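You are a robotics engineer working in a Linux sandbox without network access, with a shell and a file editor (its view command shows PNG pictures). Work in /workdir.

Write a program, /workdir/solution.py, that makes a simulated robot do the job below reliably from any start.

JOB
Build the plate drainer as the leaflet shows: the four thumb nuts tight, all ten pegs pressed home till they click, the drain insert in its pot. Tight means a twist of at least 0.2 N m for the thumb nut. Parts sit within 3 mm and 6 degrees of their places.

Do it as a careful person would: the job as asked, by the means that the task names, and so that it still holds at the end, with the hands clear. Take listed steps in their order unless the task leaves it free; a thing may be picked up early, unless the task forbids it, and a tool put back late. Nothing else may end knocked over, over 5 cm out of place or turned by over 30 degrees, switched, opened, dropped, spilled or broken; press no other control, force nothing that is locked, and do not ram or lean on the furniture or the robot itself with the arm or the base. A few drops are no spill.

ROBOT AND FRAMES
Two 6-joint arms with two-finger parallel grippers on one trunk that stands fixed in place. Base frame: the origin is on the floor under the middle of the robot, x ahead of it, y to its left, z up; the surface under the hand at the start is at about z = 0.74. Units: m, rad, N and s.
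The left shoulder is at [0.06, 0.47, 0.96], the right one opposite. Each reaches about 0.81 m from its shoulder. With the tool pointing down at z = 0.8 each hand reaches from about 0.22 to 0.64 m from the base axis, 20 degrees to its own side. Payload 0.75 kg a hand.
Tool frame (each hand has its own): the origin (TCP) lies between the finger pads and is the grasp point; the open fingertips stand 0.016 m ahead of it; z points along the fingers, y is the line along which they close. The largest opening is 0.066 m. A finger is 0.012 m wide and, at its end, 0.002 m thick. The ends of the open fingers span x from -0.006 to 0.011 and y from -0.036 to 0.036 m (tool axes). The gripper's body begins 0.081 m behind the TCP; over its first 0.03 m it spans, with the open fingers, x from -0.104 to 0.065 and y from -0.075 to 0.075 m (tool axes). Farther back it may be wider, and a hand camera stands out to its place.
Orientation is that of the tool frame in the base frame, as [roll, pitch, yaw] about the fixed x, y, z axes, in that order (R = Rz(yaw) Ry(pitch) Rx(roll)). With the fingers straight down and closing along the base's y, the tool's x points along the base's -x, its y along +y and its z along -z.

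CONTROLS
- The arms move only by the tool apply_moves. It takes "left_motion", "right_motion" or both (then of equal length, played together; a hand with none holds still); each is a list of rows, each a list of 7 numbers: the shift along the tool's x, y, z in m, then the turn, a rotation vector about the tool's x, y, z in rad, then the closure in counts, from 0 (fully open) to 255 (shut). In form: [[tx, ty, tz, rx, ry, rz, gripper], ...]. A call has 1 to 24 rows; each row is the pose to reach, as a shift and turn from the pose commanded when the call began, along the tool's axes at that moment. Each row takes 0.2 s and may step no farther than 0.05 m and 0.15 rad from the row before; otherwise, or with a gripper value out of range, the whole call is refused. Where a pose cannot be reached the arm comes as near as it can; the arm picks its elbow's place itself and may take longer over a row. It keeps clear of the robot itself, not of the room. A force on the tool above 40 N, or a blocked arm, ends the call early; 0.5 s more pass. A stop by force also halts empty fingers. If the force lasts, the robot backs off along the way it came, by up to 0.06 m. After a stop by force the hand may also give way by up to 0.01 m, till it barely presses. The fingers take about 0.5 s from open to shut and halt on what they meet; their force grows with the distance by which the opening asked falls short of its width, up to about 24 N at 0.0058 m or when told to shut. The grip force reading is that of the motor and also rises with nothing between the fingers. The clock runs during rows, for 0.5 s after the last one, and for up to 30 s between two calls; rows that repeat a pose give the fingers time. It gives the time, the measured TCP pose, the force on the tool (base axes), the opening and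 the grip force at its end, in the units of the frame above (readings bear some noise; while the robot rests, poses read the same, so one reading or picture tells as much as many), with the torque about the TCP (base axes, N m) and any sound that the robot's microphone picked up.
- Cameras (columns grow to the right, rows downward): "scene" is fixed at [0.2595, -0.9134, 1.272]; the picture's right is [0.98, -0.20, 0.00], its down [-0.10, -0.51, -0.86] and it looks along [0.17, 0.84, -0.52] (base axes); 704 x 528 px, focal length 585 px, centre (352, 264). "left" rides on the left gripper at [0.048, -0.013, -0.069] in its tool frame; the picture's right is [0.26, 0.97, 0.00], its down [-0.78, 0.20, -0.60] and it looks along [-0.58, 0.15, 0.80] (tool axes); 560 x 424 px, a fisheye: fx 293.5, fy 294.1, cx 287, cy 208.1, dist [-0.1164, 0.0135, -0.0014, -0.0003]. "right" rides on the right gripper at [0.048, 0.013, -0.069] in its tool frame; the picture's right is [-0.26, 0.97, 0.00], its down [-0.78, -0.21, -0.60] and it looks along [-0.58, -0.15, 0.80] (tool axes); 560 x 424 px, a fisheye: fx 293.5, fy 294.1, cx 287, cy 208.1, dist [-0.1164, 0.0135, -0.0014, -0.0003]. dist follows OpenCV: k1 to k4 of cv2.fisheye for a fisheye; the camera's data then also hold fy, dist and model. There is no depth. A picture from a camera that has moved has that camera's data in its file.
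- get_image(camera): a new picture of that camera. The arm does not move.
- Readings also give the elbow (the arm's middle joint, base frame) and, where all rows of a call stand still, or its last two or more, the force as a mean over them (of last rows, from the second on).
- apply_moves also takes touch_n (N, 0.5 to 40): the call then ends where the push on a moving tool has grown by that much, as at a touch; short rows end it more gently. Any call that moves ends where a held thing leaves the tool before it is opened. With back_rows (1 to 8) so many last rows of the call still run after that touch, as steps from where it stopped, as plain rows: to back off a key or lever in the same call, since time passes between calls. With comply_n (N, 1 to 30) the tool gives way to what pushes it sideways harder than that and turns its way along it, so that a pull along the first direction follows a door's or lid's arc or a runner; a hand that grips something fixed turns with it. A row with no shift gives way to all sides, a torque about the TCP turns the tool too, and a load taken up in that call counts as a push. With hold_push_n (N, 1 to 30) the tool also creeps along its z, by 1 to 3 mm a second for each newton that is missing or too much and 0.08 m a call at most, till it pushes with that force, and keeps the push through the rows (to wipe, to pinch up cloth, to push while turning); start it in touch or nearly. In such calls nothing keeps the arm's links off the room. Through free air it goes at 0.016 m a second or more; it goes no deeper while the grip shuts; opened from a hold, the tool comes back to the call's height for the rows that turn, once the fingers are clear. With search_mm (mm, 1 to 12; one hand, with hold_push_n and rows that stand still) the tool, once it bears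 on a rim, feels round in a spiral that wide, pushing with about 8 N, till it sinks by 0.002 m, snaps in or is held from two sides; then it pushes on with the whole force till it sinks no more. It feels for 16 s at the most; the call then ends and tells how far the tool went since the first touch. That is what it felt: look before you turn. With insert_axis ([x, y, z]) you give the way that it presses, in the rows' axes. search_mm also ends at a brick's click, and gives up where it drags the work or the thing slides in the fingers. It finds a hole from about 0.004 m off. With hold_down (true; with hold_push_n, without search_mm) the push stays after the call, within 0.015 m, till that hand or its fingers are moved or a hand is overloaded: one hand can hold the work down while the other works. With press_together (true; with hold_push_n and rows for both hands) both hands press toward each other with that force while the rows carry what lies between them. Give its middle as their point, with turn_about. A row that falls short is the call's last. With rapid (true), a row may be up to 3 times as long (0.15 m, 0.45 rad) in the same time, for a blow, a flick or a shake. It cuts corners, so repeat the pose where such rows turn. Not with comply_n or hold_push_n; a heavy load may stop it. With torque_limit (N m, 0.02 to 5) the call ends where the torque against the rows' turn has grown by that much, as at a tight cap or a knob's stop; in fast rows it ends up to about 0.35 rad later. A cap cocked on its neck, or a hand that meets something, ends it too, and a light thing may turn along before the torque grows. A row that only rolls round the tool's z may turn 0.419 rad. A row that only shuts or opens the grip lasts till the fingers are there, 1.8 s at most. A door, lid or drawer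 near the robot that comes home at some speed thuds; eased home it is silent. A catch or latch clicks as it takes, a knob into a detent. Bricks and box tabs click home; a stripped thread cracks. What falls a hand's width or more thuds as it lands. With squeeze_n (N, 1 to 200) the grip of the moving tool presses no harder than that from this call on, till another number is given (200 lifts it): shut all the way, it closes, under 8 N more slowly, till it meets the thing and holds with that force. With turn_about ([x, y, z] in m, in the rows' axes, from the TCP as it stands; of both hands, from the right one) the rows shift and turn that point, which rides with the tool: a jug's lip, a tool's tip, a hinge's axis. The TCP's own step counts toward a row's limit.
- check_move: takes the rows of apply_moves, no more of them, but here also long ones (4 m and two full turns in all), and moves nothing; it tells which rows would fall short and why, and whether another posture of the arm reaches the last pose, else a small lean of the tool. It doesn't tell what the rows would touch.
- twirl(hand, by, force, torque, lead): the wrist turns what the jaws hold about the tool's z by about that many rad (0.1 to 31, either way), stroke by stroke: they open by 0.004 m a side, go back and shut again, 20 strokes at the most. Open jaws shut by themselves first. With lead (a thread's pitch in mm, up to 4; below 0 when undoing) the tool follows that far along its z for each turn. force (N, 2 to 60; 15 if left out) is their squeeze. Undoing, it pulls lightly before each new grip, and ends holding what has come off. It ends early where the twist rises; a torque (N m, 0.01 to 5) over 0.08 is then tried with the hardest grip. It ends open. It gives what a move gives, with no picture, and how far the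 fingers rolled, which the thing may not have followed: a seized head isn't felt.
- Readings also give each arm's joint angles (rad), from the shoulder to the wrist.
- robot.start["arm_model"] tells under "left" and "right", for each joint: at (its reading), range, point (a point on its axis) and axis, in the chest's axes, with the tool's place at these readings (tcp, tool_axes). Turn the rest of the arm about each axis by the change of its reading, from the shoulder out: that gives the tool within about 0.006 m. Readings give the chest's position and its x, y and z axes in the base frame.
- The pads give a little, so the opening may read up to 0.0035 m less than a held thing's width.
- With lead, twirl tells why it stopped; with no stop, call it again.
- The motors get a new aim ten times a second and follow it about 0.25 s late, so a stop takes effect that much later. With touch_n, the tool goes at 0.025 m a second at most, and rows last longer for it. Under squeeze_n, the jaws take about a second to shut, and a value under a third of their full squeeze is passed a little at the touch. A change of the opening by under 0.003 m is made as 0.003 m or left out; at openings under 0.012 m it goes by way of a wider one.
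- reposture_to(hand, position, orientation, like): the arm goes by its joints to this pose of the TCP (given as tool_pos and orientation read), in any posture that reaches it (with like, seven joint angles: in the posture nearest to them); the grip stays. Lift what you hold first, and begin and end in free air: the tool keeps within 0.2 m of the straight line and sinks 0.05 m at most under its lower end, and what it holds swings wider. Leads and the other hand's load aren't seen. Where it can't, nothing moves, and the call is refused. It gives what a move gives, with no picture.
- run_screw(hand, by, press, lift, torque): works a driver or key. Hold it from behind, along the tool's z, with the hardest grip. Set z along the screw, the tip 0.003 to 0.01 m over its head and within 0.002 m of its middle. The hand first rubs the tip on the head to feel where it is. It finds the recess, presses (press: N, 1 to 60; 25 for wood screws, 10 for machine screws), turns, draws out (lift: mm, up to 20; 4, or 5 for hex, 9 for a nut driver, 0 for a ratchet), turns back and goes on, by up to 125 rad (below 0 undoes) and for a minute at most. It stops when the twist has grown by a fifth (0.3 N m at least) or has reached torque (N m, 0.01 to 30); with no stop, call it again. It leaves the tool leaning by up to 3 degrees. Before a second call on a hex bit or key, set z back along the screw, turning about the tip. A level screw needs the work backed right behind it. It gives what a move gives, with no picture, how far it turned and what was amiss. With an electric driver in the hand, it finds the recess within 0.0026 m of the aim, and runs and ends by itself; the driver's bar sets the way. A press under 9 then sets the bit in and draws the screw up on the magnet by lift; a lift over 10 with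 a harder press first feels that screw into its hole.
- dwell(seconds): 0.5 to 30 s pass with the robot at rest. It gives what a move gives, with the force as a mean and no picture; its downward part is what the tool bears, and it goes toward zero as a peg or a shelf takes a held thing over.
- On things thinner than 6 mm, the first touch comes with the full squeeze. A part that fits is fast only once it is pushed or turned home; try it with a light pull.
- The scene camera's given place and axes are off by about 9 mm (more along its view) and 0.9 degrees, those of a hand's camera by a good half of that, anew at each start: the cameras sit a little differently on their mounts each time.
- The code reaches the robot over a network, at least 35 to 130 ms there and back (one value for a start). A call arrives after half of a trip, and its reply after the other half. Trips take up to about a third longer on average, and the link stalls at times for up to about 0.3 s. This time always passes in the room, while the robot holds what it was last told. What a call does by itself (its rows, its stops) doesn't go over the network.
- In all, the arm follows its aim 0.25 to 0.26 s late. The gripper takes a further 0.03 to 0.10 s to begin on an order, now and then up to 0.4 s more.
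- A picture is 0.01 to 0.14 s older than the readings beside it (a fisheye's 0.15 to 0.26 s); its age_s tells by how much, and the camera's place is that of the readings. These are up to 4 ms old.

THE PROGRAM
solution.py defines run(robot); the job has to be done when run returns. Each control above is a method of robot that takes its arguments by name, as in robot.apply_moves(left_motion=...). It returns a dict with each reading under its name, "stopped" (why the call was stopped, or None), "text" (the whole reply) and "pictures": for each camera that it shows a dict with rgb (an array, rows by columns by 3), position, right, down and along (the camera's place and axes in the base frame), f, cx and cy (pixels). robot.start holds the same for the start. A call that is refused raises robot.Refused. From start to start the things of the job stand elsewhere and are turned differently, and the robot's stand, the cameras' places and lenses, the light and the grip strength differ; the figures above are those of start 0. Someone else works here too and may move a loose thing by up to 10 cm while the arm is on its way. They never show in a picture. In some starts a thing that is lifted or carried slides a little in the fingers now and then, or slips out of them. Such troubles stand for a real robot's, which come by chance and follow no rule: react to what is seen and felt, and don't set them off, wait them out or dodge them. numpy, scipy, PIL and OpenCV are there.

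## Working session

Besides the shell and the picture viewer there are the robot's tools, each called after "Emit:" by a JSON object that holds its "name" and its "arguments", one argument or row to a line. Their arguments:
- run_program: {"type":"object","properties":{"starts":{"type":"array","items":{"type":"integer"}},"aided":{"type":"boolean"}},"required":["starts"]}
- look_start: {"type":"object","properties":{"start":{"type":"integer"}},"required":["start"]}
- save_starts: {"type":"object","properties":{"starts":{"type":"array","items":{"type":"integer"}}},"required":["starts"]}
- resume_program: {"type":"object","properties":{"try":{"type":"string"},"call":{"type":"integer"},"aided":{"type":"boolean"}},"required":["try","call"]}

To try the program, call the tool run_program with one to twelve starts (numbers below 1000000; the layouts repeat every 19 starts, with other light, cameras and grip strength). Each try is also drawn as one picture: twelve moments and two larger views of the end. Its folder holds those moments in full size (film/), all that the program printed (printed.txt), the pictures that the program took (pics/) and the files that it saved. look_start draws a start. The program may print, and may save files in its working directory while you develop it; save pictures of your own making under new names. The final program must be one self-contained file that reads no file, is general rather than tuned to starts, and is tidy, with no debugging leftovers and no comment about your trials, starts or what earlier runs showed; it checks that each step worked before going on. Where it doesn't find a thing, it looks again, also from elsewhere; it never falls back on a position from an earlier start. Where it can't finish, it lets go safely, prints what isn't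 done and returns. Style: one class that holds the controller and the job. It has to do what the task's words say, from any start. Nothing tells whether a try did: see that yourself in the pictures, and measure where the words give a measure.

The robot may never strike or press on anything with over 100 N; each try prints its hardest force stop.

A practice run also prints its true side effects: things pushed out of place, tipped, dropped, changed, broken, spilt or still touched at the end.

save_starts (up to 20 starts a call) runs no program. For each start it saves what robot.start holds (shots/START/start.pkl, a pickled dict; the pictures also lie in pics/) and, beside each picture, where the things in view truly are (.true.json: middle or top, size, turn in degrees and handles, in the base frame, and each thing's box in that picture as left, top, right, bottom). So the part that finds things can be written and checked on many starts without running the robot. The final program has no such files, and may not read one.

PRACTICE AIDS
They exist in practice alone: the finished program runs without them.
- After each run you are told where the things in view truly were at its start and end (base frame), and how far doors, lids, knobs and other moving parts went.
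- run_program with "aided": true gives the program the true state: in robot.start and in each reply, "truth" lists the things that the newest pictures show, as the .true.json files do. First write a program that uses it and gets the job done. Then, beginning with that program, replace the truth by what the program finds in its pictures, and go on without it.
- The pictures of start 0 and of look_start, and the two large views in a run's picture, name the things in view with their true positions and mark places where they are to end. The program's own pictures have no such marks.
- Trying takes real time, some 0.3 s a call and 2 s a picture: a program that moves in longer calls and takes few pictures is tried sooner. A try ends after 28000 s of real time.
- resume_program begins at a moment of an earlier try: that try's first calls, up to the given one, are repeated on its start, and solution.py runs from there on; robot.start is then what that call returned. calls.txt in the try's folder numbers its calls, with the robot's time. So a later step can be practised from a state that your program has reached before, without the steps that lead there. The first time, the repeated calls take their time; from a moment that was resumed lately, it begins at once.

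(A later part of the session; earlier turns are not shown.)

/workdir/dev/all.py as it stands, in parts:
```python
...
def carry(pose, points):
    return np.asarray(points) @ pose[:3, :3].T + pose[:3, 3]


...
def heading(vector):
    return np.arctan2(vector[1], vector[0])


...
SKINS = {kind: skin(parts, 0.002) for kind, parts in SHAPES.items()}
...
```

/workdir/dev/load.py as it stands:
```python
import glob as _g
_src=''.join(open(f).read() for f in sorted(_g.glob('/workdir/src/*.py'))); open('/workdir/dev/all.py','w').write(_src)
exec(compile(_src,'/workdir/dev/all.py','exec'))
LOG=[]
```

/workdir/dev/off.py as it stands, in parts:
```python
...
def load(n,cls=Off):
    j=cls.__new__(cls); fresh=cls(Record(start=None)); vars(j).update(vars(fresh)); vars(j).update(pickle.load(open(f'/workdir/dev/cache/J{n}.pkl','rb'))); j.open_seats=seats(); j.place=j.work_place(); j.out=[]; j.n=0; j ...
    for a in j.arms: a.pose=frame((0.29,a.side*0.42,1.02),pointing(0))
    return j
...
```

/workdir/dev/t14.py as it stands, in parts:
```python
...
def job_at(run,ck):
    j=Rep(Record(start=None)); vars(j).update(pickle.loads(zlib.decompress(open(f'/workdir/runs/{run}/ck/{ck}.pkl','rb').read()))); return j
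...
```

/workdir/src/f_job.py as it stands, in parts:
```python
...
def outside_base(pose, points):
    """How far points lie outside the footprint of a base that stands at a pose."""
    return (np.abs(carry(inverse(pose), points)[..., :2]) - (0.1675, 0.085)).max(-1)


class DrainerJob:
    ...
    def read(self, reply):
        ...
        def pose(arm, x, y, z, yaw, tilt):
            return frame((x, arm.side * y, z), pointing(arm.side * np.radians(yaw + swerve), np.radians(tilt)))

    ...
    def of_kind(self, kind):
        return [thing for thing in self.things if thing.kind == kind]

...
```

```bash
cd /workdir && awk '/CHECKPOINT 691/,/> press/' runs/049_start53/log.txt | grep -v "^ *e(\|travel" | cut -c1-200; ls runs/049_start53/ runs/049_start53/film
```

```text
CHECKPOINT 691 t 1090 wall 1614
> install peg 4 of the far row
  > pick peg@(478.2,-393.8,792.6) l0 right a-0.26 r0.0 o30 c0.6
      #692 1095.0 app R18 (481.1,-394.4,865.5) s0.389 q5=0.31 F[3, 0, 2] Tz0.02 w50.1
    look #693
    - sight_loose peg@(478.2,-393.8,792.6) l0 = None [1 fits s0.69 n80 d(-0.4,0.9,0.6) r(-1.5,1.9,2.7)]
    #694 1096.1 app R2 (481.2,-393.2,858.6) s0.387 q5=0.31 F[2, 0, 4] Tz0.05 w30.0
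    #695 1097.5 app R4 (481.0,-392.8,829.7) s0.380 q5=0.31 F[2, 0, 4] Tz0.04 w30.0
    #696 1098.3 app R1 (480.5,-393.1,829.4) s0.380 q5=0.31 F[-2, 0, 0] Tz0.02 w10.5
    #697 1100.4 app R7 (479.2,-392.4,869.5) s0.389 q5=0.29 F[2, 0, -5] Tz-0.01 w10.5
  < pick True
  > fit_in right peg 4 of the far row
    > start right peg 4 of the far row
        #698 1104.9 app R19 (411.2,4.9,880.5) s0.550 q5=0.06 F[-8, -11, -1] Tz0.07 w10.5
      > line_up right peg 4 of the far row (413.9,4.7,845.2)l14 None
        #699 1106.3 app R4 (414.1,5.1,865.1) s0.549 q5=0.06 F[0, 1, 4] Tz-0.04 w10.5
        look #700
        - sight_held right True = True [22 fits s0.72 n99 d(-0.1,0.9,-1.2) r(0.4,-59.0,0.5)]
          - sight_base  = (367.2,4.0,739.5)l0 [1 fits s0.82 n76 d(0.3,1.9,-0.5) r(-0.3,-0.4,2.9)]
        - aim peg 4 of the far row = (412.1,2.9,808.8)l0 [4 fits s0.98 n119 d(49.1,32.5,30.8) r(-0.2,-1.1,0.1)]
        #701 1107.8 app R3 (414.2,4.6,862.0) s0.560 q5=0.06 F[-10, -12, -1] Tz-0.03 w10.5
        look #702
        - sight_held right True = True [22 fits s0.88 n81 d(0.1,0.1,-0.5) r(1.7,-6.2,0.3)]
          - sight_base  = (367.1,3.3,738.8)l0 [1 fits s0.85 n77 d(0.3,0.9,-1.2) r(-1.0,-0.3,3.9)]
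        - aim peg 4 of the far row = (412.0,2.4,808.6)l0 [4 fits s0.98 n108 d(49.1,31.8,30.5) r(-0.7,-0.5,0.2)]
      < line_up (416.1,6.2,842.6)l11
      > enter right peg 4 of the far row (416.1,6.2,842.6)l11 0 0
        #703 1109.1 app R2 (415.8,7.0,862.3) s0.560 q5=0.06 F[6, 10, 1] Tz0.04 w10.5
        #704 1110.5 app R4 (415.5,6.1,855.3) s0.560 q5=0.06 F[-4, -8, 5] Tz-0.03 w10.5
        #705 1111.8 app R3 (415.2,5.8,853.4) s0.560 q5=0.06 F[1, 1, 5] Tz-0.01 w10.5
        #706 1113.0 app R3 (414.9,5.6,851.5) s0.560 q5=0.06 F[1, 0, 8] Tz-0.01 w10.5
        #707 1114.4 app R4 (414.6,5.7,850.6) s0.560 q5=0.06 F[-5, -6, 9] Tz-0.00 w10.5
        #708 1115.9 app R4 (413.8,5.1,847.6) s0.560 q5=0.06 F[3, 2, 10] Tz-0.02 w10.5
      < enter True
      > lodge right peg 4 of the far row (416.1,6.2,842.6)l11
        look #709
        - sight_held right = True [1 fits s0.81 n81 d(-0.5,0.0,0.1) r(-1.5,-11.2,0.2)]
        > let_go right 0.0236
          #710 1117.3 app R1 (413.1,3.7,842.4) s0.560 q5=0.06 F[2, 2, -3] Tz-0.01 w23.5
          #711 1119.0 app R5 (410.4,-0.1,887.8) s0.565 q5=0.06 F[0, -1, -5] Tz-0.01 w23.5
        < let_go None
      < lodge True
    < start True
  < fit_in None
  > press peg@(412.0,2.4,813.5) l0 peg 4 of the far row
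runs/049_start53/:
calls.txt
ck
film
film.png
log.txt
looks.pkl
pics
printed.txt
solution.py

runs/049_start53/film:
00_0s.png
01_68s.png
02_107s.png
03_167s.png
04_233s.png
05_369s.png
06_513s.png
07_750s.png
08_877s.png
09_1080s.png
10_1266s.png
11_1492s.png
```

```bash
cd /workdir && sed -n 705,724p runs/049_start53/calls.txt | cut -c1-260; cat > dev/t36.py <<'EOF'
import pickle
D=pickle.load(open('/workdir/runs/049_start53/looks.pkl','rb'))
for n,name,kw,r in D['calls']:
    if n in (708,710,711,712,716,722): print(n,name,r['text'][:900].replace('\n',' | ')[-420:],'\n')
EOF
./py dev/t36.py
```

```text
705 1111.8 s apply_moves
706 1113.0 s apply_moves
707 1114.4 s apply_moves
708 1115.9 s apply_moves
709 1116.0 s get_image
710 1117.3 s apply_moves
711 1119.0 s apply_moves
712 1121.2 s apply_moves
713 1121.3 s get_image
714 1122.7 s apply_moves
715 1124.0 s apply_moves
716 1125.4 s apply_moves
717 1126.6 s apply_moves
718 1127.8 s apply_moves
719 1129.0 s apply_moves
720 1130.2 s apply_moves
721 1131.4 s apply_moves
722 1132.5 s apply_moves
723 1134.0 s apply_moves
724 1134.9 s reposture_to
708 apply_moves ] | right_wrist_force: [2.9, 1.6, 9.7] | right_ft_torque: [-0.14, -0.04, 0.0] | right_grip_width: 0.0105 | right_grasp_force: 25.4 | right_joint angles: [0.913, 0.833, 0.0, 0.981, 0.049, 1.15, 0.061] | right_elbow: [0.22, -0.2629, 1.118] | right joints allow a turn about the tool's z of: [2.967, -2.967] | chest position: [-0.0001, -0.0001, 0.96] | chest axes: [[1.0, 0.0, 0.0001], [0.0, 1.0, 0.0], [-0.0001, 0.0, 1.0]] 

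710 apply_moves 164, -2.312] | right_wrist_force: [2.4, 2.5, -2.7] | right_ft_torque: [0.04, -0.09, 0.0] | right_grip_width: 0.0235 | right_grasp_force: 0.2 | right_joint angles: [0.913, 0.84, 0.0, 0.981, 0.049, 1.154, 0.061] | right_elbow: [0.2211, -0.262, 1.116] | right joints allow a turn about the tool's z of: [2.967, -2.967] | chest position: [0.0, -0.0001, 0.96] | chest axes: [[1.0, 0.0, 0.0], [0.0, 1.0, 0.0], [0.0, 0.0, 1.0]] 

711 apply_moves , -2.305] | right_wrist_force: [-0.3, -0.8, -5.2] | right_ft_torque: [0.14, -0.18, -0.01] | right_grip_width: 0.0235 | right_grasp_force: 0.1 | right_joint angles: [0.911, 0.78, 0.0, 0.937, 0.049, 1.262, 0.059] | right_elbow: [0.215, -0.27, 1.1311] | right joints allow a turn about the tool's z of: [2.967, -2.967] | chest position: [0.0, -0.0001, 0.96] | chest axes: [[1.0, 0.0, 0.0], [0.0, 1.0, 0.0], [0.0, 0.0, 1.0]] 

712 apply_moves , -0.8] | right_mean force: [8.82, 12.31, -0.83] | right_ft_torque: [-0.18, 0.1, 0.02] | right_grip_width: 0.0355 | right_grasp_force: 0.1 | right_joint angles: [0.906, 0.674, 0.0, 1.133, 0.066, 1.044, 0.049] | right_elbow: [0.2038, -0.286, 1.1571] | right joints allow a turn about the tool's z of: [2.967, -2.967] | chest position: [0.0, -0.0001, 0.96] | chest axes: [[1.0, 0.0, 0.0], [0.0, 1.0, 0.0], [0.0, 0.0, 1.0]] 

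716 apply_moves  | right_mean force: [3.08, 4.06, 7.12] | right_ft_torque: [-0.17, 0.06, 0.02] | right_grip_width: 0.0 | right_grasp_force: 17.2 | right_joint angles: [0.911, 0.695, 0.0, 1.19, 0.061, 0.967, 0.059] | right_elbow: [0.206, -0.2818, 1.1529] | right joints allow a turn about the tool's z of: [2.967, -2.967] | chest position: [-0.0001, -0.0001, 0.96] | chest axes: [[1.0, 0.0, 0.0001], [0.0, 1.0, 0.0], [-0.0001, 0.0, 1.0]] 

722 apply_moves 2, 7.44, 38.3] | right_ft_torque: [0.05, 0.0, -0.03] | right_grip_width: 0.0 | right_grasp_force: 0.0 | right_joint angles: [0.908, 0.7, 0.0, 1.182, 0.058, 0.963, 0.054] | right_elbow: [0.2072, -0.2821, 1.1511] | right joints allow a turn about the tool's z of: [2.967, -2.967] | chest position: [0.0, -0.0001, 0.96] | chest axes: [[1.0, 0.0, 0.0], [0.0, 1.0, 0.0], [0.0, 0.0, 1.0]] | stops so far: 1, the hardest at 42  
```

```bash
cd /workdir && ./py dev/ov.py 049_start53 709 713 724 726 -c 2>&1 | tail -5
```

```text
usage: ov.py [-h] [-c C] [-s S] [-z Z] [--crop CROP] [items ...]
ov.py: error: argument -c: expected one argument
```

```bash
cd /workdir && cat dev/ov.py; ls runs/049_start53/pics | head -5; ls runs/049_start53/pics | wc -l;  awk '/CHECKPOINT 723/,/> press/' runs/049_start53/log.txt | grep "look #"
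```

```text
"""./py dev/ov.py RUN n n n ... : overlays of the fits made in these looks -> v/s.png"""
import sys,glob,os,pickle
sys.path.insert(0,'/workdir/dev')
exec(open('/workdir/dev/load.py').read())
from sheet import sheet
np.set_printoptions(precision=2,suppress=True,linewidth=200)
_c={}
def rundata(run):
    if run not in _c:
        run=os.path.basename(glob.glob(f'/workdir/runs/{run}*')[0]) if not os.path.isdir(f'/workdir/runs/{run}') else run
        D=pickle.load(open(f'/workdir/runs/{run}/looks.pkl','rb'))
        fs=sorted([f for f in glob.glob(f'/workdir/runs/{run}/pics/*.png') if not os.path.basename(f).startswith('000')],key=lambda f:int(os.path.basename(f).split('_')[0]))
        for L,f in zip(D['looks'][::-1],fs[::-1]): L['file']=f
        D['by']={L['n']:L for L in D['looks']}; _c[run]=D
    return _c[run]
def view_of(L):
    rgb=cv2.GaussianBlur(cv2.imread(L['file'])[...,::-1].astype(np.float32),(0,0),.7); lens=L['lens']
    rows,columns=np.indices(rgb.shape[:2]); inside=np.hypot(columns-lens['cx'],rows-lens['cy'])<.945*lens['f']
    blank=np.where(np.pad(inside[2:-2,2:-2],2),-9,9).astype(np.float32); v=Record(lens=lens,rgb=rgb,blank=blank,width=L['width'],given=L['given'],reading=L['reading'])
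    if 'camera' in L:
        v.camera=L['camera']; v.hand=blank.copy()
        for p in finger_shape(v.width): paint(v.hand,lens,inverse(L['mount']),p,9,3)
        v.cover=v.hand; v.things=[Record(kind=k,pose=p,seat=s,held=h) for k,p,s,h in L['things']]
    return v
def canvas(v,z=2,g=.7): return cv2.resize((255*(v.rgb/255)**g).astype(np.uint8),None,fx=z,fy=z,interpolation=cv2.INTER_CUBIC)
def drawfit(v,parts,pose,im,z=2):
    for s,sl,w,idx,pl in edge_profiles(v,parts,pose,4):
        o,c=best_edges(s,np.zeros(len(s)),1.5); m=c*np.exp(-.5*(o/1.2)**2)
        for u,k in zip(pl[:,4],m):
            x,y=np.round((u+.5)*z-.5).astype(int); im[max(y,0):y+2,max(x,0):x+2]=(0,255,0) if k>.5 else (255,255,0) if k>.2 else (255,0,0)
    return im
def overlay(L,z=2):
    v=view_of(L); im=canvas(v,z); best={}
    for f in L['fits']:
        if f['kind'] and (f['kind'] not in best or f['score']>best[f['kind']]['score'] or True) :
            key=(f['kind'],f['camera'] is L.get('mount') or np.allclose(f['camera'],L.get('mount',0)))
            if key not in best or f['score']>best[key]['score']: best[key]=f
    for (kind,own),f in best.items():
        w=Record(**vars(v)); w.camera=f['camera']
        if not own: cover_up(w,[t for t in v.things if t.kind!='board' and not (t.kind==kind and size(t.pose[:3,3]-f['guess'][:3,3])<.012)])
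        drawfit(w,SHAPES[kind],f['pose'],im,z)
    cv2.putText(im,'#%d '%L['n']+' '.join('%s %.2f'%(k[0],f['score']) for k,f in best.items()),(4,14*z),0,.45*z,(255,255,0),z//2+1)
    return im
if __name__=='__main__':
    import argparse; a=argparse.ArgumentParser(); a.add_argument('items',nargs='*'); a.add_argument('-c',type=int,default=2); a.add_argument('-s',type=float,default=.7); a.add_argument('-z',type=int,default=2); a.add_argument('--crop',type=lambda s:tuple(map(int,s.split(','))))
    a=a.parse_args(); ims=[]
    for it in a.items:
        if it.isdigit() and '_' not in it: 
            im=overlay(D['by'][int(it)],a.z)
            if a.crop: x0,y0,x1,y1=[c*a.z for c in a.crop]; im=im[y0:y1,x0:x1]
            ims.append(im)
        else: D=rundata(it)
    sheet(ims,'/workdir/v/s.png',a.c,a.s)
000_left.json
000_left.png
000_right.json
000_right.png
000_scene.json
338
    look #726
        look #733
        look #735
        look #744
        look #753
```

```bash
cd /workdir && ./py dev/ov.py 049_start53 709 713 733 735 -s 0.6 2>&1 | tail -5
```

```text
(no output)
```

View /workdir/v/s.png

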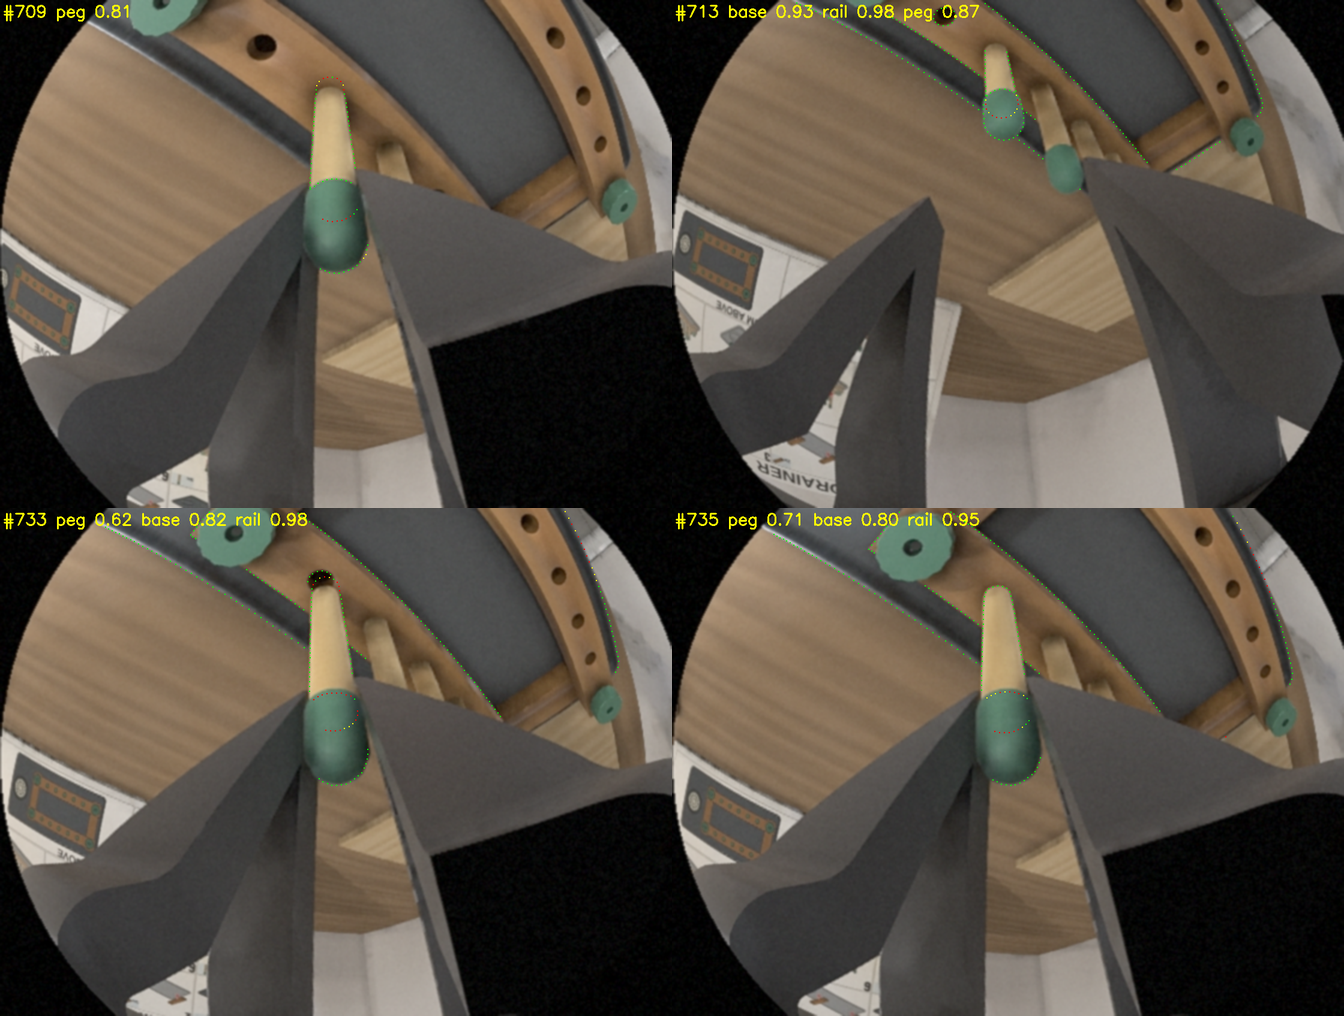

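View /workdir/runs/049_start53/film.png

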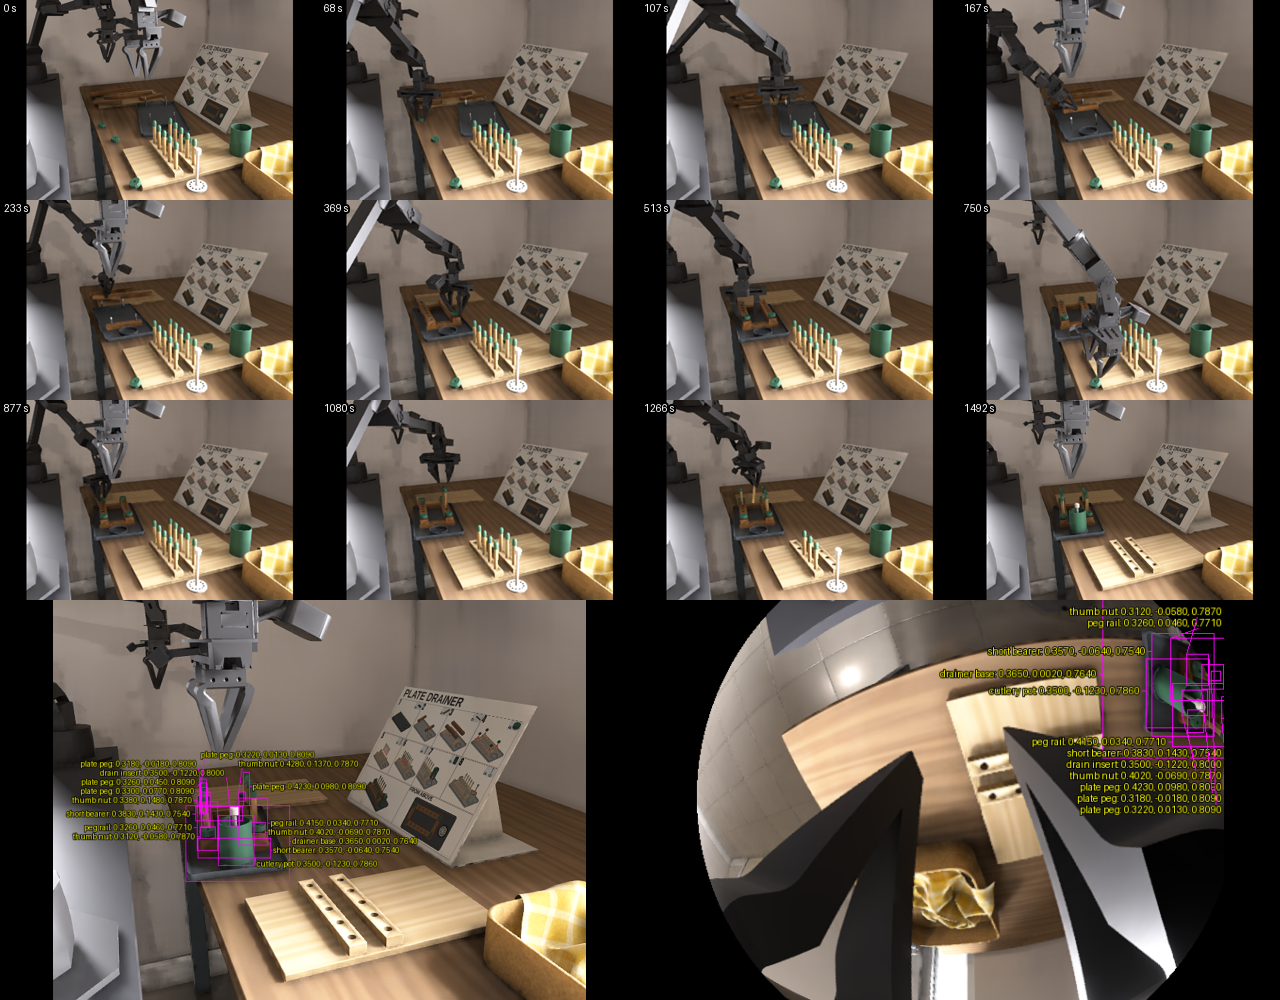

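```bash
cd /workdir && awk '/CHECKPOINT 327/,0' runs/049_start56/log.txt | grep "install\|sight_base\|standing\|tighten\|screw\|STOP\|HEARD\|search" | cut -c1-170 | head -130
```

```text
> install far right nut
          - sight_base  = (381.9,-23.5,740.1)l0 [1 fits s0.90 n166 d(0.2,0.2,0.1) r(-1.6,-0.2,1.2)]
  > screw nut@(427.0,-89.4,792.0) l0 far right nut
        - sight_base  = (382.9,-24.3,740.6)l0 [1 fits s0.74 n207 d(1.0,-0.9,0.6) r(-0.8,-0.9,-7.0)]
    - standing right nut@(427.0,-89.4,792.0) l0 far right nut = 0.004879 
        - sight_base  = (383.8,-24.7,740.7)l0 [1 fits s0.71 n204 d(0.9,-0.3,0.7) r(-1.0,-1.3,0.8)]
    - standing right nut@(427.6,-91.3,792.6) l0 far right nut = 0.004372 
        - sight_base  = (383.5,-25.7,740.6)l0 [1 fits s0.73 n205 d(-0.3,-1.0,0.6) r(-1.2,-0.9,-3.8)]
    - standing right nut@(428.8,-91.4,792.2) l0 far right nut = 0.003399 
        - sight_base  = (382.6,-26.1,740.8)l0 [1 fits s0.69 n206 d(-0.8,-0.4,0.8) r(-0.9,-0.8,-4.3)]
    - standing right nut@(428.2,-92.6,791.2) l0 far right nut = 0.002645 
        - sight_base  = (382.2,-26.2,740.7)l0 [1 fits s0.70 n203 d(-0.5,-0.1,0.7) r(-0.9,-1.5,-2.9)]
    - standing right nut@(427.2,-93.2,790.5) l0 far right nut = 0.001389 
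        - sight_base  = (382.3,-25.8,740.6)l0 [1 fits s0.71 n202 d(0.2,0.4,0.6) r(-0.5,-0.8,-0.2)]
    - standing right nut@(426.4,-93.6,789.2) l0 far right nut = 0.001142 
        - sight_base  = (380.6,-26.5,740.8)l0 [1 fits s0.67 n204 d(-1.8,-0.7,0.8) r(-1.0,-1.1,-6.6)]
    - standing right nut@(426.7,-93.0,788.8) l0 far right nut = -5.583e-05 
    #391 906.2 app R23 (420.7,-93.5,799.1) s0.525 q5=-1.13 F[1, 2, 1] Tz0.23 w24.0 STOP stopped in row 13 (right hand): the torque grew by the amount asked; the commanded
    > tighten right
    < tighten True
        - sight_base  = (378.6,-27.4,740.5)l0 [1 fits s0.64 n243 d(-2.0,-1.0,0.5) r(0.5,-0.0,-14.2)]
    - standing right nut@(424.5,-94.0,787.8) l0 far right nut = 0.001254 
  < screw True
< install None
> install near right nut
          - sight_base  = (378.0,-27.3,740.0)l0 [1 fits s0.90 n256 d(-0.6,0.2,0.0) r(-0.5,-0.6,0.5)]
  > screw nut@(330.7,-91.6,792.0) l0 near right nut
        - sight_base  = (379.5,-27.4,740.0)l0 [1 fits s0.88 n204 d(1.5,-0.1,0.0) r(-0.3,-0.9,-0.4)]
    - standing right nut@(330.7,-91.6,792.0) l0 near right nut = 0.005132 
        - sight_base  = (377.3,-27.9,740.4)l0 [1 fits s0.82 n200 d(-2.2,-0.6,0.4) r(-0.4,-0.1,-13.5)]
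    - standing right nut@(332.0,-91.9,792.1) l0 near right nut = 0.004075 
        - sight_base  = (376.0,-28.0,740.2)l0 [1 fits s0.81 n200 d(-1.4,-0.1,0.2) r(-0.3,-0.1,-5.4)]
    - standing right nut@(328.9,-91.8,791.5) l0 near right nut = 0.003573 
        - sight_base  = (374.7,-28.1,740.4)l0 [1 fits s0.81 n198 d(-2.4,-2.3,0.4) r(-0.4,-0.4,-4.9)]
    - standing right nut@(328.6,-89.4,790.8) l0 near right nut = 0.002052 
        - sight_base  = (374.4,-27.7,740.4)l0 [1 fits s0.81 n200 d(-1.7,0.0,0.4) r(-0.5,-0.3,-5.4)]
    - standing right nut@(327.1,-91.1,789.4) l0 near right nut = 0.001971 
        - sight_base  = (374.4,-27.5,740.3)l0 [1 fits s0.80 n186 d(-1.6,-0.4,0.3) r(-0.4,-0.1,-2.6)]
    - standing right nut@(326.9,-90.1,789.4) l0 near right nut = 0.0006212 
        - sight_base  = (376.1,-27.4,740.4)l0 [1 fits s0.82 n202 d(-0.8,-0.9,0.4) r(-0.3,-0.1,4.8)]
    - standing right nut@(327.4,-89.4,788.0) l0 near right nut = -2.414e-05 
    #466 1042.5 app R23 (324.1,-90.4,798.6) s0.465 q5=-1.39 F[2, 1, 0] Tz0.11 w24.3 STOP stopped in row 11 (right hand): the torque grew by the amount asked; the commande
    > tighten right
    < tighten True
        - sight_base  = (371.6,-28.0,741.0)l0 [1 fits s0.81 n197 d(-4.5,-0.6,1.0) r(-1.6,-0.1,-16.2)]
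    - standing right nut@(327.0,-90.6,787.3) l0 near right nut = 0.001435 
  < screw True
< install None
> install far left nut
          - sight_base  = (370.6,-27.2,740.1)l0 [1 fits s0.67 n87 d(-1.0,0.8,0.1) r(-1.4,0.3,0.0)]
  > screw nut@(426.8,110.8,792.0) l0 far left nut
        - sight_base  = (370.4,-27.1,740.1)l0 [1 fits s0.84 n54 d(-0.2,0.1,0.1) r(0.3,0.8,0.5)]
    - standing left nut@(426.8,110.8,792.0) l0 far left nut = 0.006747 
        - sight_base  = (370.9,-26.9,740.2)l0 [1 fits s0.83 n55 d(0.5,0.1,0.2) r(0.2,0.8,1.1)]
    - standing left nut@(426.6,110.3,793.9) l0 far left nut = 0.005961 
        - sight_base  = (370.9,-26.3,740.2)l0 [1 fits s0.84 n56 d(0.0,0.6,0.2) r(0.2,0.8,-5.5)]
    - standing left nut@(427.0,110.5,793.1) l0 far left nut = 0.005143 
        - sight_base  = (371.2,-26.2,740.1)l0 [1 fits s0.80 n55 d(0.3,0.1,0.1) r(0.1,0.5,0.2)]
    - standing left nut@(427.8,110.8,792.3) l0 far left nut = 0.004431 
        - sight_base  = (371.7,-25.7,740.2)l0 [1 fits s0.79 n55 d(0.5,0.5,0.2) r(0.3,0.6,-0.6)]
    - standing left nut@(428.2,110.9,791.5) l0 far left nut = 0.003537 
        - sight_base  = (369.2,-21.7,740.1)l0 [1 fits s0.73 n57 d(2.6,-0.1,0.1) r(0.1,0.6,1.4)]
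    - standing left nut@(423.8,115.3,790.7) l0 far left nut = 0.003033 
        - sight_base  = (370.3,-21.6,740.1)l0 [1 fits s0.78 n57 d(1.1,0.1,0.1) r(0.2,0.8,4.8)]
    - standing left nut@(426.2,115.2,790.1) l0 far left nut = 0.002221 
    #558 1186.9 app L16 (426.9,119.0,798.6) s0.511 q5=-1.58 F[-2, 4, 0] Tz0.17 w25.5 STOP stopped in row 5 (left hand): the torque grew by the amount asked; the commanded
    > tighten left
    < tighten False
    #561 1190.0 app L13 (426.5,118.2,798.9) s0.511 q5=-1.11 F[-1, 2, 0] Tz0.28 w24.3 STOP stopped in row 3 (left hand): the torque grew by the amount asked; the commanded
    > tighten left
    < tighten True
        - sight_base  = (370.3,-20.5,740.2)l0 [1 fits s0.82 n102 d(0.1,1.1,0.2) r(-1.8,1.4,9.0)]
    - standing left nut@(426.7,115.4,789.3) l0 far left nut = 0.002205 
  < screw True
< install None
> install near left nut
          - sight_base  = (369.7,-20.5,740.1)l0 [1 fits s0.89 n94 d(-0.6,0.0,0.1) r(0.3,-0.0,2.9)]
  > screw nut@(334.2,124.2,792.0) l0 near left nut
        - sight_base  = (369.6,-20.9,740.5)l0 [1 fits s0.80 n68 d(-0.1,-0.5,0.5) r(1.1,0.3,0.3)]
    - standing left nut@(334.2,124.2,792.0) l0 near left nut = 0.005842 
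        - sight_base  = (370.8,-18.9,740.5)l0 [1 fits s0.82 n65 d(1.2,2.0,0.5) r(0.4,-0.2,-7.2)]
    - standing left nut@(334.3,122.9,793.6) l0 near left nut = 0.005346 
        - sight_base  = (371.8,-18.6,740.6)l0 [1 fits s0.80 n65 d(1.1,0.3,0.6) r(0.7,-0.2,-4.2)]
    - standing left nut@(336.8,125.4,792.9) l0 near left nut = 0.004436 
        - sight_base  = (372.2,-18.3,740.6)l0 [1 fits s0.83 n63 d(0.4,0.3,0.6) r(0.5,-0.1,-8.6)]
    - standing left nut@(338.3,125.6,792.2) l0 near left nut = 0.003752 
        - sight_base  = (372.9,-18.0,740.6)l0 [1 fits s0.83 n67 d(0.8,0.7,0.6) r(0.6,-0.1,-6.6)]
    - standing left nut@(339.9,125.7,791.4) l0 near left nut = 0.002977 
        - sight_base  = (372.9,-17.4,740.5)l0 [1 fits s0.85 n67 d(0.5,1.1,0.5) r(1.1,0.2,-0.9)]
    - standing left nut@(341.4,126.3,790.7) l0 near left nut = 0.002349 
        - sight_base  = (373.6,-15.7,740.3)l0 [1 fits s0.83 n61 d(1.0,2.3,0.3) r(0.4,-0.0,-6.9)]
    - standing left nut@(341.7,126.5,790.0) l0 near left nut = 0.001629 
    #654 1346.3 app L23 (342.6,130.4,798.8) s0.445 q5=-1.43 F[2, -4, 3] Tz0.14 w24.0 STOP stopped in row 12 (left hand): the torque grew by the amount asked; the commande
    > tighten left
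    < tighten False
    #666 1358.7 app L23 (341.7,133.0,799.4) s0.444 q5=-0.48 F[-2, 1, 3] Tz-0.14 w20.3 STOP stopped in row 4 (left hand): the torque grew by the amount asked; the commande
    > tighten left
    < tighten False
        - sight_base  = (374.5,-11.4,740.4)l0 [1 fits s0.69 n113 d(0.9,4.3,0.4) r(1.0,0.9,-29.8)]
        - sight_base  = (374.6,-11.6,740.0)l0 [1 fits s0.74 n114 d(0.1,-0.1,0.0) r(1.2,0.6,-2.9)]
    - standing left nut@(343.9,129.1,789.0) l0 near left nut = ASTRAY 
  < screw ASTRAY
  > search nut [0.3496 0.1342 0.789 ]
  < search None
  > screw nut@(351.7,131.2,793.9) l0 near left nut
        - sight_base  = (375.2,-13.2,740.3)l0 [1 fits s0.71 n132 d(-2.0,1.0,0.3) r(1.1,0.5,5.2)]
    - standing left nut@(351.7,131.2,793.9) l0 near left nut = -0.0007482 
        - sight_base  = (373.9,-11.3,740.6)l0 [1 fits s0.81 n65 d(-1.3,2.0,0.6) r(1.4,0.5,8.7)]
        - sight_base  = (374.1,-11.3,740.0)l0 [1 fits s0.76 n91 d(0.2,-0.0,0.0) r(0.4,0.2,-2.0)]
    - standing left nut@(350.4,132.5,786.7) l0 near left nut = ASTRAY 
  < screw ASTRAY
  > search nut [0.3483 0.1343 0.7867]
  < search None
  > screw nut@(351.8,131.0,793.4) l0 near left nut
        - sight_base  = (374.7,-13.1,740.3)l0 [1 fits s0.73 n131 d(-2.5,1.0,0.3) r(1.0,0.5,4.5)]
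    - standing left nut@(351.8,131.0,793.4) l0 near left nut = -0.0006753 
        - sight_base  = (374.0,-11.1,740.5)l0 [1 fits s0.76 n66 d(-0.7,2.0,0.5) r(1.2,0.3,10.0)]
        - sight_base  = (374.3,-11.1,740.0)l0 [1 fits s0.72 n92 d(0.3,0.0,0.0) r(0.2,0.1,-2.3)]
    - standing left nut@(349.9,132.8,786.8) l0 near left nut = ASTRAY 
  < screw ASTRAY
  > search nut [0.3484 0.1346 0.7868]
  < search None
  > screw nut@(352.1,131.2,793.8) l0 near left nut
        - sight_base  = (375.3,-13.2,740.3)l0 [1 fits s0.70 n131 d(-2.1,0.9,0.3) r(1.0,0.5,4.5)]
    - standing left nut@(352.1,131.2,793.8) l0 near left nut = -0.0007972 
        - sight_base  = (375.1,-10.6,740.5)l0 [1 fits s0.80 n64 d(-0.2,2.6,0.5) r(1.1,0.3,3.4)]
        - sight_base  = (375.3,-10.4,740.0)l0 [1 fits s0.72 n90 d(0.2,0.2,-0.0) r(0.4,0.2,-2.9)]
    - standing left nut@(350.7,132.5,786.7) l0 near left nut = ASTRAY 
  < screw ASTRAY
  > search nut [0.3506 0.1353 0.7867]
```

```bash
cd /workdir && cat > dev/t36.py <<'EOF'
exec(open('/workdir/dev/t14.py').read().split("if __name__")[0])
for run,ck in (('049_start56',88),('049_start53',81),('049_start50',82),('049_start47',69)):
    j=job_at(run,ck)
    print(run,'place',j.place[:2,3],'base',j.base.pose[:2,3],np.degrees(heading(j.base.pose[:,0])),'edge',j.edge)
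    for b in j.of_kind('board'): print('  board',b.pose[:3,3],np.degrees(heading(b.pose[:,0])),'room',outside_base(j.place,carry(b.pose,SKINS['board'])).min(),outside_base(j.base.pose,carry(b.pose,SKINS['board'])).min())
EOF
./py dev/t36.py; ./py dev/ov.py 049_start56 178 180 182 185 304 311 -s 0.55 -c 2
```

```text
049_start56 place [ 0.38  -0.024] base [ 0.3825 -0.024 ] -89.93746866417159 edge 0.27600000000000013
  board [ 0.4837 -0.3578  0.745 ] 0.4922311009231454 room 0.06592948256532577 0.06611008773175991
  board [0.483  0.263  0.7443] 3.7554927555783952 room 0.009587685605191992 0.00960460173373856
049_start53 place [ 0.38  -0.016] base [ 0.3811 -0.0177] -89.96854091052755 edge 0.28200000000000014
  board [ 0.4889 -0.3573  0.7445] 1.0267209158496755 room 0.07290931427355624 0.07128814021520974
  board [0.4857 0.2627 0.7443] 177.77260639343027 room 0.011559268023050323 0.013056371852007809
049_start50 place [0.38 0.02] base [0.3811 0.0196] -90.12251470877693 edge 0.28200000000000014
  board [ 0.4855 -0.2568  0.7441] -0.21307177753035247 room 0.00872867171492539 0.008477084525119277
  board [0.4836 0.3845 0.7447] 1.8217913039753146 room 0.09209453382461832 0.0923471330995275
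049_start47 place [ 0.38  -0.016] base [ 0.381  -0.0161] -90.04013694540605 edge 0.27900000000000014
  board [ 0.4829 -0.307   0.7452] -0.14328003010111082 room 0.023136197032896016 0.02309674232450598
  board [0.4692 0.3178 0.7444] 2.8146725508432926 room 0.05875866128400811 0.058791851325384226
```

View /workdir/v/s.png

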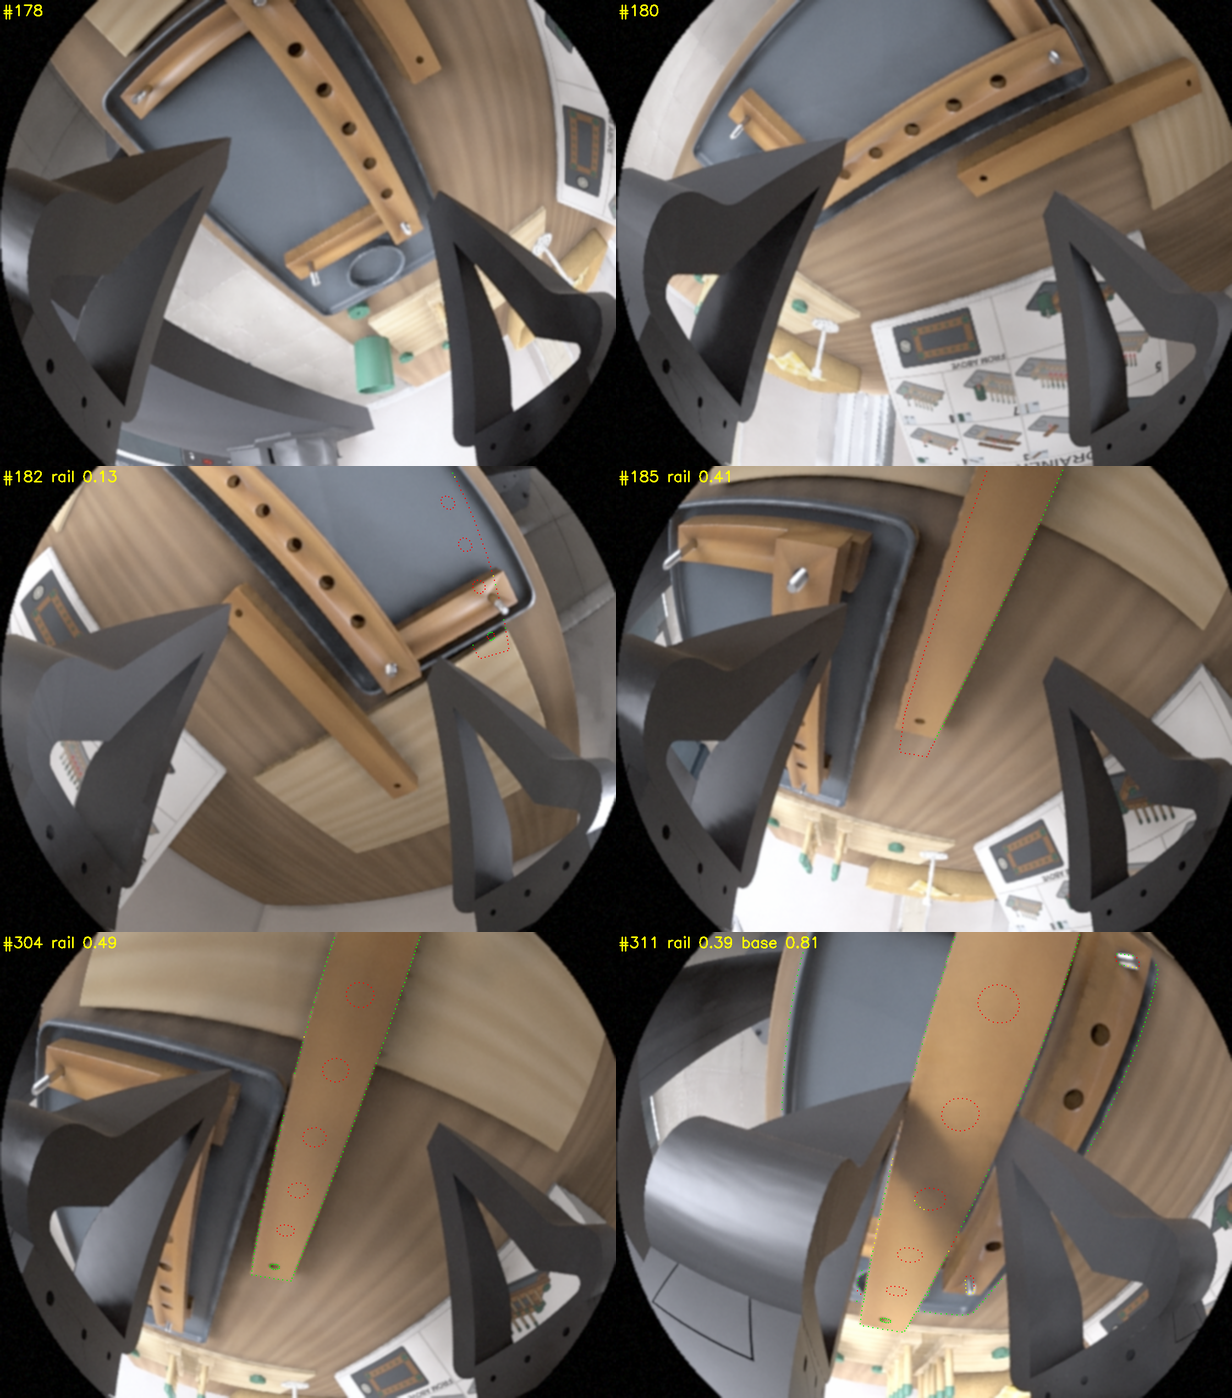

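```bash
cd /workdir && awk '/#645 /,/#690 /' runs/049_start56/log.txt | cut -c1-200; ./py dev/ov.py 049_start56 650 671 673 -s 0.6 -c 2
```

```text
    #645 1329.6 app L1 (341.3,130.7,798.6) s0.443 q5=-2.82 F[0, 0, 1] Tz-0.01 w25.5
    #646 1333.8 app L16 (342.0,132.2,799.0) s0.444 q5=2.84 F[-3, 4, 0] Tz-0.04 w25.3
    #647 1335.0 app L3 (341.7,131.6,798.1) s0.445 q5=2.83 F[-5, 16, 2] Tz0.03 w25.0
       e(4.6,5.7,-0.9) 020120
    #648 1335.8 app L1 (341.4,129.7,799.0) s0.446 q5=2.83 F[-1, 2, 0] Tz-0.03 w46.0
    #649 1336.8 app L2 (342.1,129.0,804.9) s0.447 q5=2.83 F[3, -3, -4] Tz0.01 w46.0
       e(0.7,-0.7,0.9) 100121
    #650 1340.6 app L16 (342.7,127.7,806.4) s0.448 q5=-2.84 F[-2, 0, -5] Tz0.07 w46.0
      look #651
        - sight_base  = (373.6,-15.7,740.3)l0 [1 fits s0.83 n61 d(1.0,2.3,0.3) r(0.4,-0.0,-6.9)]
      - aim near left nut = (343.0,130.0,787.4)l0 [1 fits s0.83 n61 d(1.0,2.3,0.3) r(0.4,-0.0,-6.9)]
    - standing left nut@(341.7,126.5,790.0) l0 near left nut = 0.001629 
    #652 1341.7 app L2 (343.8,131.0,799.0) s0.445 q5=-2.84 F[1, -2, 4] Tz-0.08 w46.0
       e(-0.5,-0.4,-0.4) 222102
    #653 1343.0 app L1 (343.5,130.9,798.7) s0.445 q5=-2.84 F[-2, 2, -4] Tz0.02 w26.0
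    #654 1346.3 app L23 (342.6,130.4,798.8) s0.445 q5=-1.43 F[2, -4, 3] Tz0.14 w24.0 STOP stopped in row 12 (left hand): the torque grew by the amount asked; the commanded pose is now the measured one
    > tighten left
      #655 1347.4 app L2 (342.6,130.5,798.9) s0.445 q5=-1.36 F[-1, 2, -4] Tz-0.16 w24.0
         e(0.0,0.1,0.1) 111112
      #656 1348.4 app L2 (342.9,130.6,798.9) s0.445 q5=-1.30 F[2, -2, -4] Tz-0.18 w24.0
         e(0.2,0.1,-0.0) 111112
      #657 1349.4 app L2 (342.8,130.6,799.0) s0.445 q5=-1.23 F[0, 1, -6] Tz-0.23 w24.3
         e(-0.1,0.1,0.1) 111112
      #658 1350.4 app L2 (343.1,130.9,799.1) s0.445 q5=-1.18 F[0, 2, -6] Tz-0.25 w24.3
         e(0.3,0.2,0.1) 111112
      #659 1351.4 app L2 (343.3,130.9,799.2) s0.445 q5=-1.11 F[0, -1, -5] Tz-0.24 w24.3
         e(0.1,0.1,0.1) 111112
      #660 1352.4 app L2 (343.5,131.1,799.2) s0.444 q5=-1.05 F[1, -2, -1] Tz-0.24 w24.5
         e(0.2,0.2,-0.0) 111112
      #661 1353.4 app L2 (343.2,131.1,799.2) s0.444 q5=-0.99 F[1, -2, 1] Tz-0.25 w24.5
         e(-0.3,0.0,0.1) 111112
      #662 1354.4 app L2 (343.1,131.1,799.3) s0.444 q5=-0.93 F[0, -1, 0] Tz-0.26 w24.8
         e(-0.2,-0.0,0.1) 111112
      #663 1355.4 app L2 (342.9,131.1,799.2) s0.444 q5=-0.87 F[0, 0, -1] Tz-0.28 w25.0
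         e(-0.2,0.0,-0.1) 111112
      #664 1356.4 app L2 (342.7,131.5,799.2) s0.444 q5=-0.81 F[0, 0, 0] Tz-0.11 w24.8
         e(-0.2,0.3,0.1) 111112
      #665 1357.4 app L2 (342.3,132.1,799.2) s0.444 q5=-0.73 F[0, 0, 0] Tz-0.01 w24.0
         e(-0.4,0.6,-0.1) 111112
    < tighten False
    #666 1358.7 app L23 (341.7,133.0,799.4) s0.444 q5=-0.48 F[-2, 1, 3] Tz-0.14 w20.3 STOP stopped in row 4 (left hand): the torque grew by the amount asked; the commanded pose is now the measured one
    > tighten left
    < tighten False
    #667 1360.1 app L4 (342.6,132.3,825.0) s0.447 q5=-0.49 F[0, -1, -13] Tz-0.20 w19.8
       e(0.9,-0.7,0.7) 100220
    #668 1360.9 app L1 (344.7,129.8,831.8) s0.448 q5=-0.49 F[4, -3, -1] Tz-0.04 w45.7
    #669 1361.7 rep L0 (344.8,129.7,831.9) s0.447 q5=-0.49 F[0, 0, -2] Tz-0.02 w45.7
    #670 1362.7 app L2 (344.6,128.9,837.7) s0.449 q5=-0.49 F[-1, -1, -5] Tz0.00 w45.7
       e(-0.2,-0.9,0.8) 100121
    #671 1364.9 app L8 (345.8,128.3,838.8) s0.450 q5=-2.85 F[0, 0, -4] Tz-0.01 w45.7
      look #672
        - sight_base  = (374.5,-11.4,740.4)l0 [1 fits s0.69 n113 d(0.9,4.3,0.4) r(1.0,0.9,-29.8)]
      - aim near left nut = (348.3,135.1,787.6)l0 [1 fits s0.69 n113 d(0.9,4.3,0.4) r(1.0,0.9,-29.8)]
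      #673 1366.6 app L5 (346.6,127.7,867.8) s0.456 q5=-2.85 F[-1, 0, -6] Tz-0.00 w45.7
         e(0.8,-0.6,-1.0) 100220
      look #674
        - sight_base  = (374.6,-11.6,740.0)l0 [1 fits s0.74 n114 d(0.1,-0.1,0.0) r(1.2,0.6,-2.9)]
      - aim near left nut = (348.8,135.1,787.2)l0 [1 fits s0.74 n114 d(0.1,-0.1,0.0) r(1.2,0.6,-2.9)]
      #675 1368.4 app L5 (347.0,127.4,897.7) s0.465 q5=-2.87 F[0, 0, -5] Tz0.02 w45.7
         e(0.3,-0.3,-0.0) 100220
    - standing left nut@(343.9,129.1,789.0) l0 near left nut = ASTRAY 
  < screw ASTRAY
  > find_base 
    > travel right (374.6,-11.6,900.0)l11
      #676 1373.0 app L20 (289.9,419.7,1019.7) s0.351 q5=-0.28 F[8, -3, 2] Tz-0.03 w45.7
      #677 1374.0 app L2 (289.7,419.8,1019.4) s0.350 q5=-0.28 F[8, -3, 2] Tz-0.02 w45.7
         e(-0.3,-0.2,-0.6) 202222
      #678 1374.8 rep R0 (286.9,-421.2,1023.0) s0.350 q5=0.22 F[-1, 0, -1] Tz0.03 w42.0
      #679 1379.7 app R20 (375.1,-11.2,900.8) s0.536 q5=1.50 F[2, 1, 4] Tz-0.03 w66.0
         e(0.5,0.3,0.8) 222002
    < travel True
    look #680
    > travel right (374.6,-11.6,900.0)l11
      #681 1384.0 app R18 (374.6,-11.7,900.4) s0.535 q5=-0.00 F[3, 5, 1] Tz-0.02 w66.0
         e(0.0,-0.2,0.4) 112110
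    < travel True
    look #682
    > travel right (374.6,-11.6,900.0)l11
      #683 1388.4 app R18 (375.1,-11.4,899.3) s0.535 q5=-1.50 F[0, 1, 2] Tz-0.01 w66.0
         e(0.5,0.1,-0.7) 121110
    < travel True
    look #684
  < find_base None
  > search nut [0.3496 0.1342 0.789 ]
    > travel left (349.6,134.2,900.0)l11
      #685 1398.2 app R20 (319.5,-390.9,1022.9) s0.375 q5=0.05 F[8, 3, 1] Tz0.02 w66.0
      #686 1400.0 app R6 (290.0,-420.9,1020.8) s0.351 q5=0.22 F[5, 1, 1] Tz-0.05 w66.0
         e(0.0,-0.9,0.8) 002102
      #687 1404.7 app L20 (354.6,152.9,916.1) s0.424 q5=1.36 F[-5, 7, 0] Tz-0.05 w65.8
      #688 1406.3 app L5 (349.5,133.3,899.4) s0.426 q5=1.45 F[2, -1, 4] Tz-0.03 w65.8
         e(-0.1,-0.9,-0.6) 022002
    < travel True
    look #689
    > travel left (349.6,134.2,900.0)l11
      #690 1410.6 app L18 (349.5,135.3,899.4) s0.427 q5=-0.06 F[0, 1, 0] Tz0.03 w65.8Traceback (most recent call last):
  File "/workdir/dev/ov.py", line 49, in <module>
    im=overlay(D['by'][int(it)],a.z)
               ~~~~~~~^^^^^^^^^
KeyError: 650
```

```bash
cd /workdir && for f in runs/04[0-9]_start*/log.txt runs/039*/log.txt; do awk -v f=$f '/> pick /{k=$3; sub(/@.*/,"",k); n[k]++} /held thing left/{d[k]++} END{for(k in n) printf "%s %d %d\n",k,n[k],d[k]}' $f; done | awk '{n[$1]+=$2; d[$1]+=$3} END{for(k in n) print k,n[k],d[k]}'; grep -l "held thing left" runs/04[0-9]_start*/log.txt runs/039*/log.txt | while read f; do echo $f $(awk '/> pick /{k=$3; sub(/@.*/,"",k)} /held thing left/{printf "%s%s ",k,$1}' $f); done
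```

```text
insert 30 0
bearer 61 0
nut 142 1
rail 60 6
pot 21 0
peg 166 3
runs/043_start19/log.txt peg#264 peg#413
runs/044_start46/log.txt nut#596
runs/046_start52/log.txt rail#135
runs/046_start55/log.txt peg#966
runs/047_start48/log.txt rail#132
runs/047_start51/log.txt rail#150 rail#164
runs/049_start56/log.txt rail#164
runs/039_start41/log.txt rail#161
```

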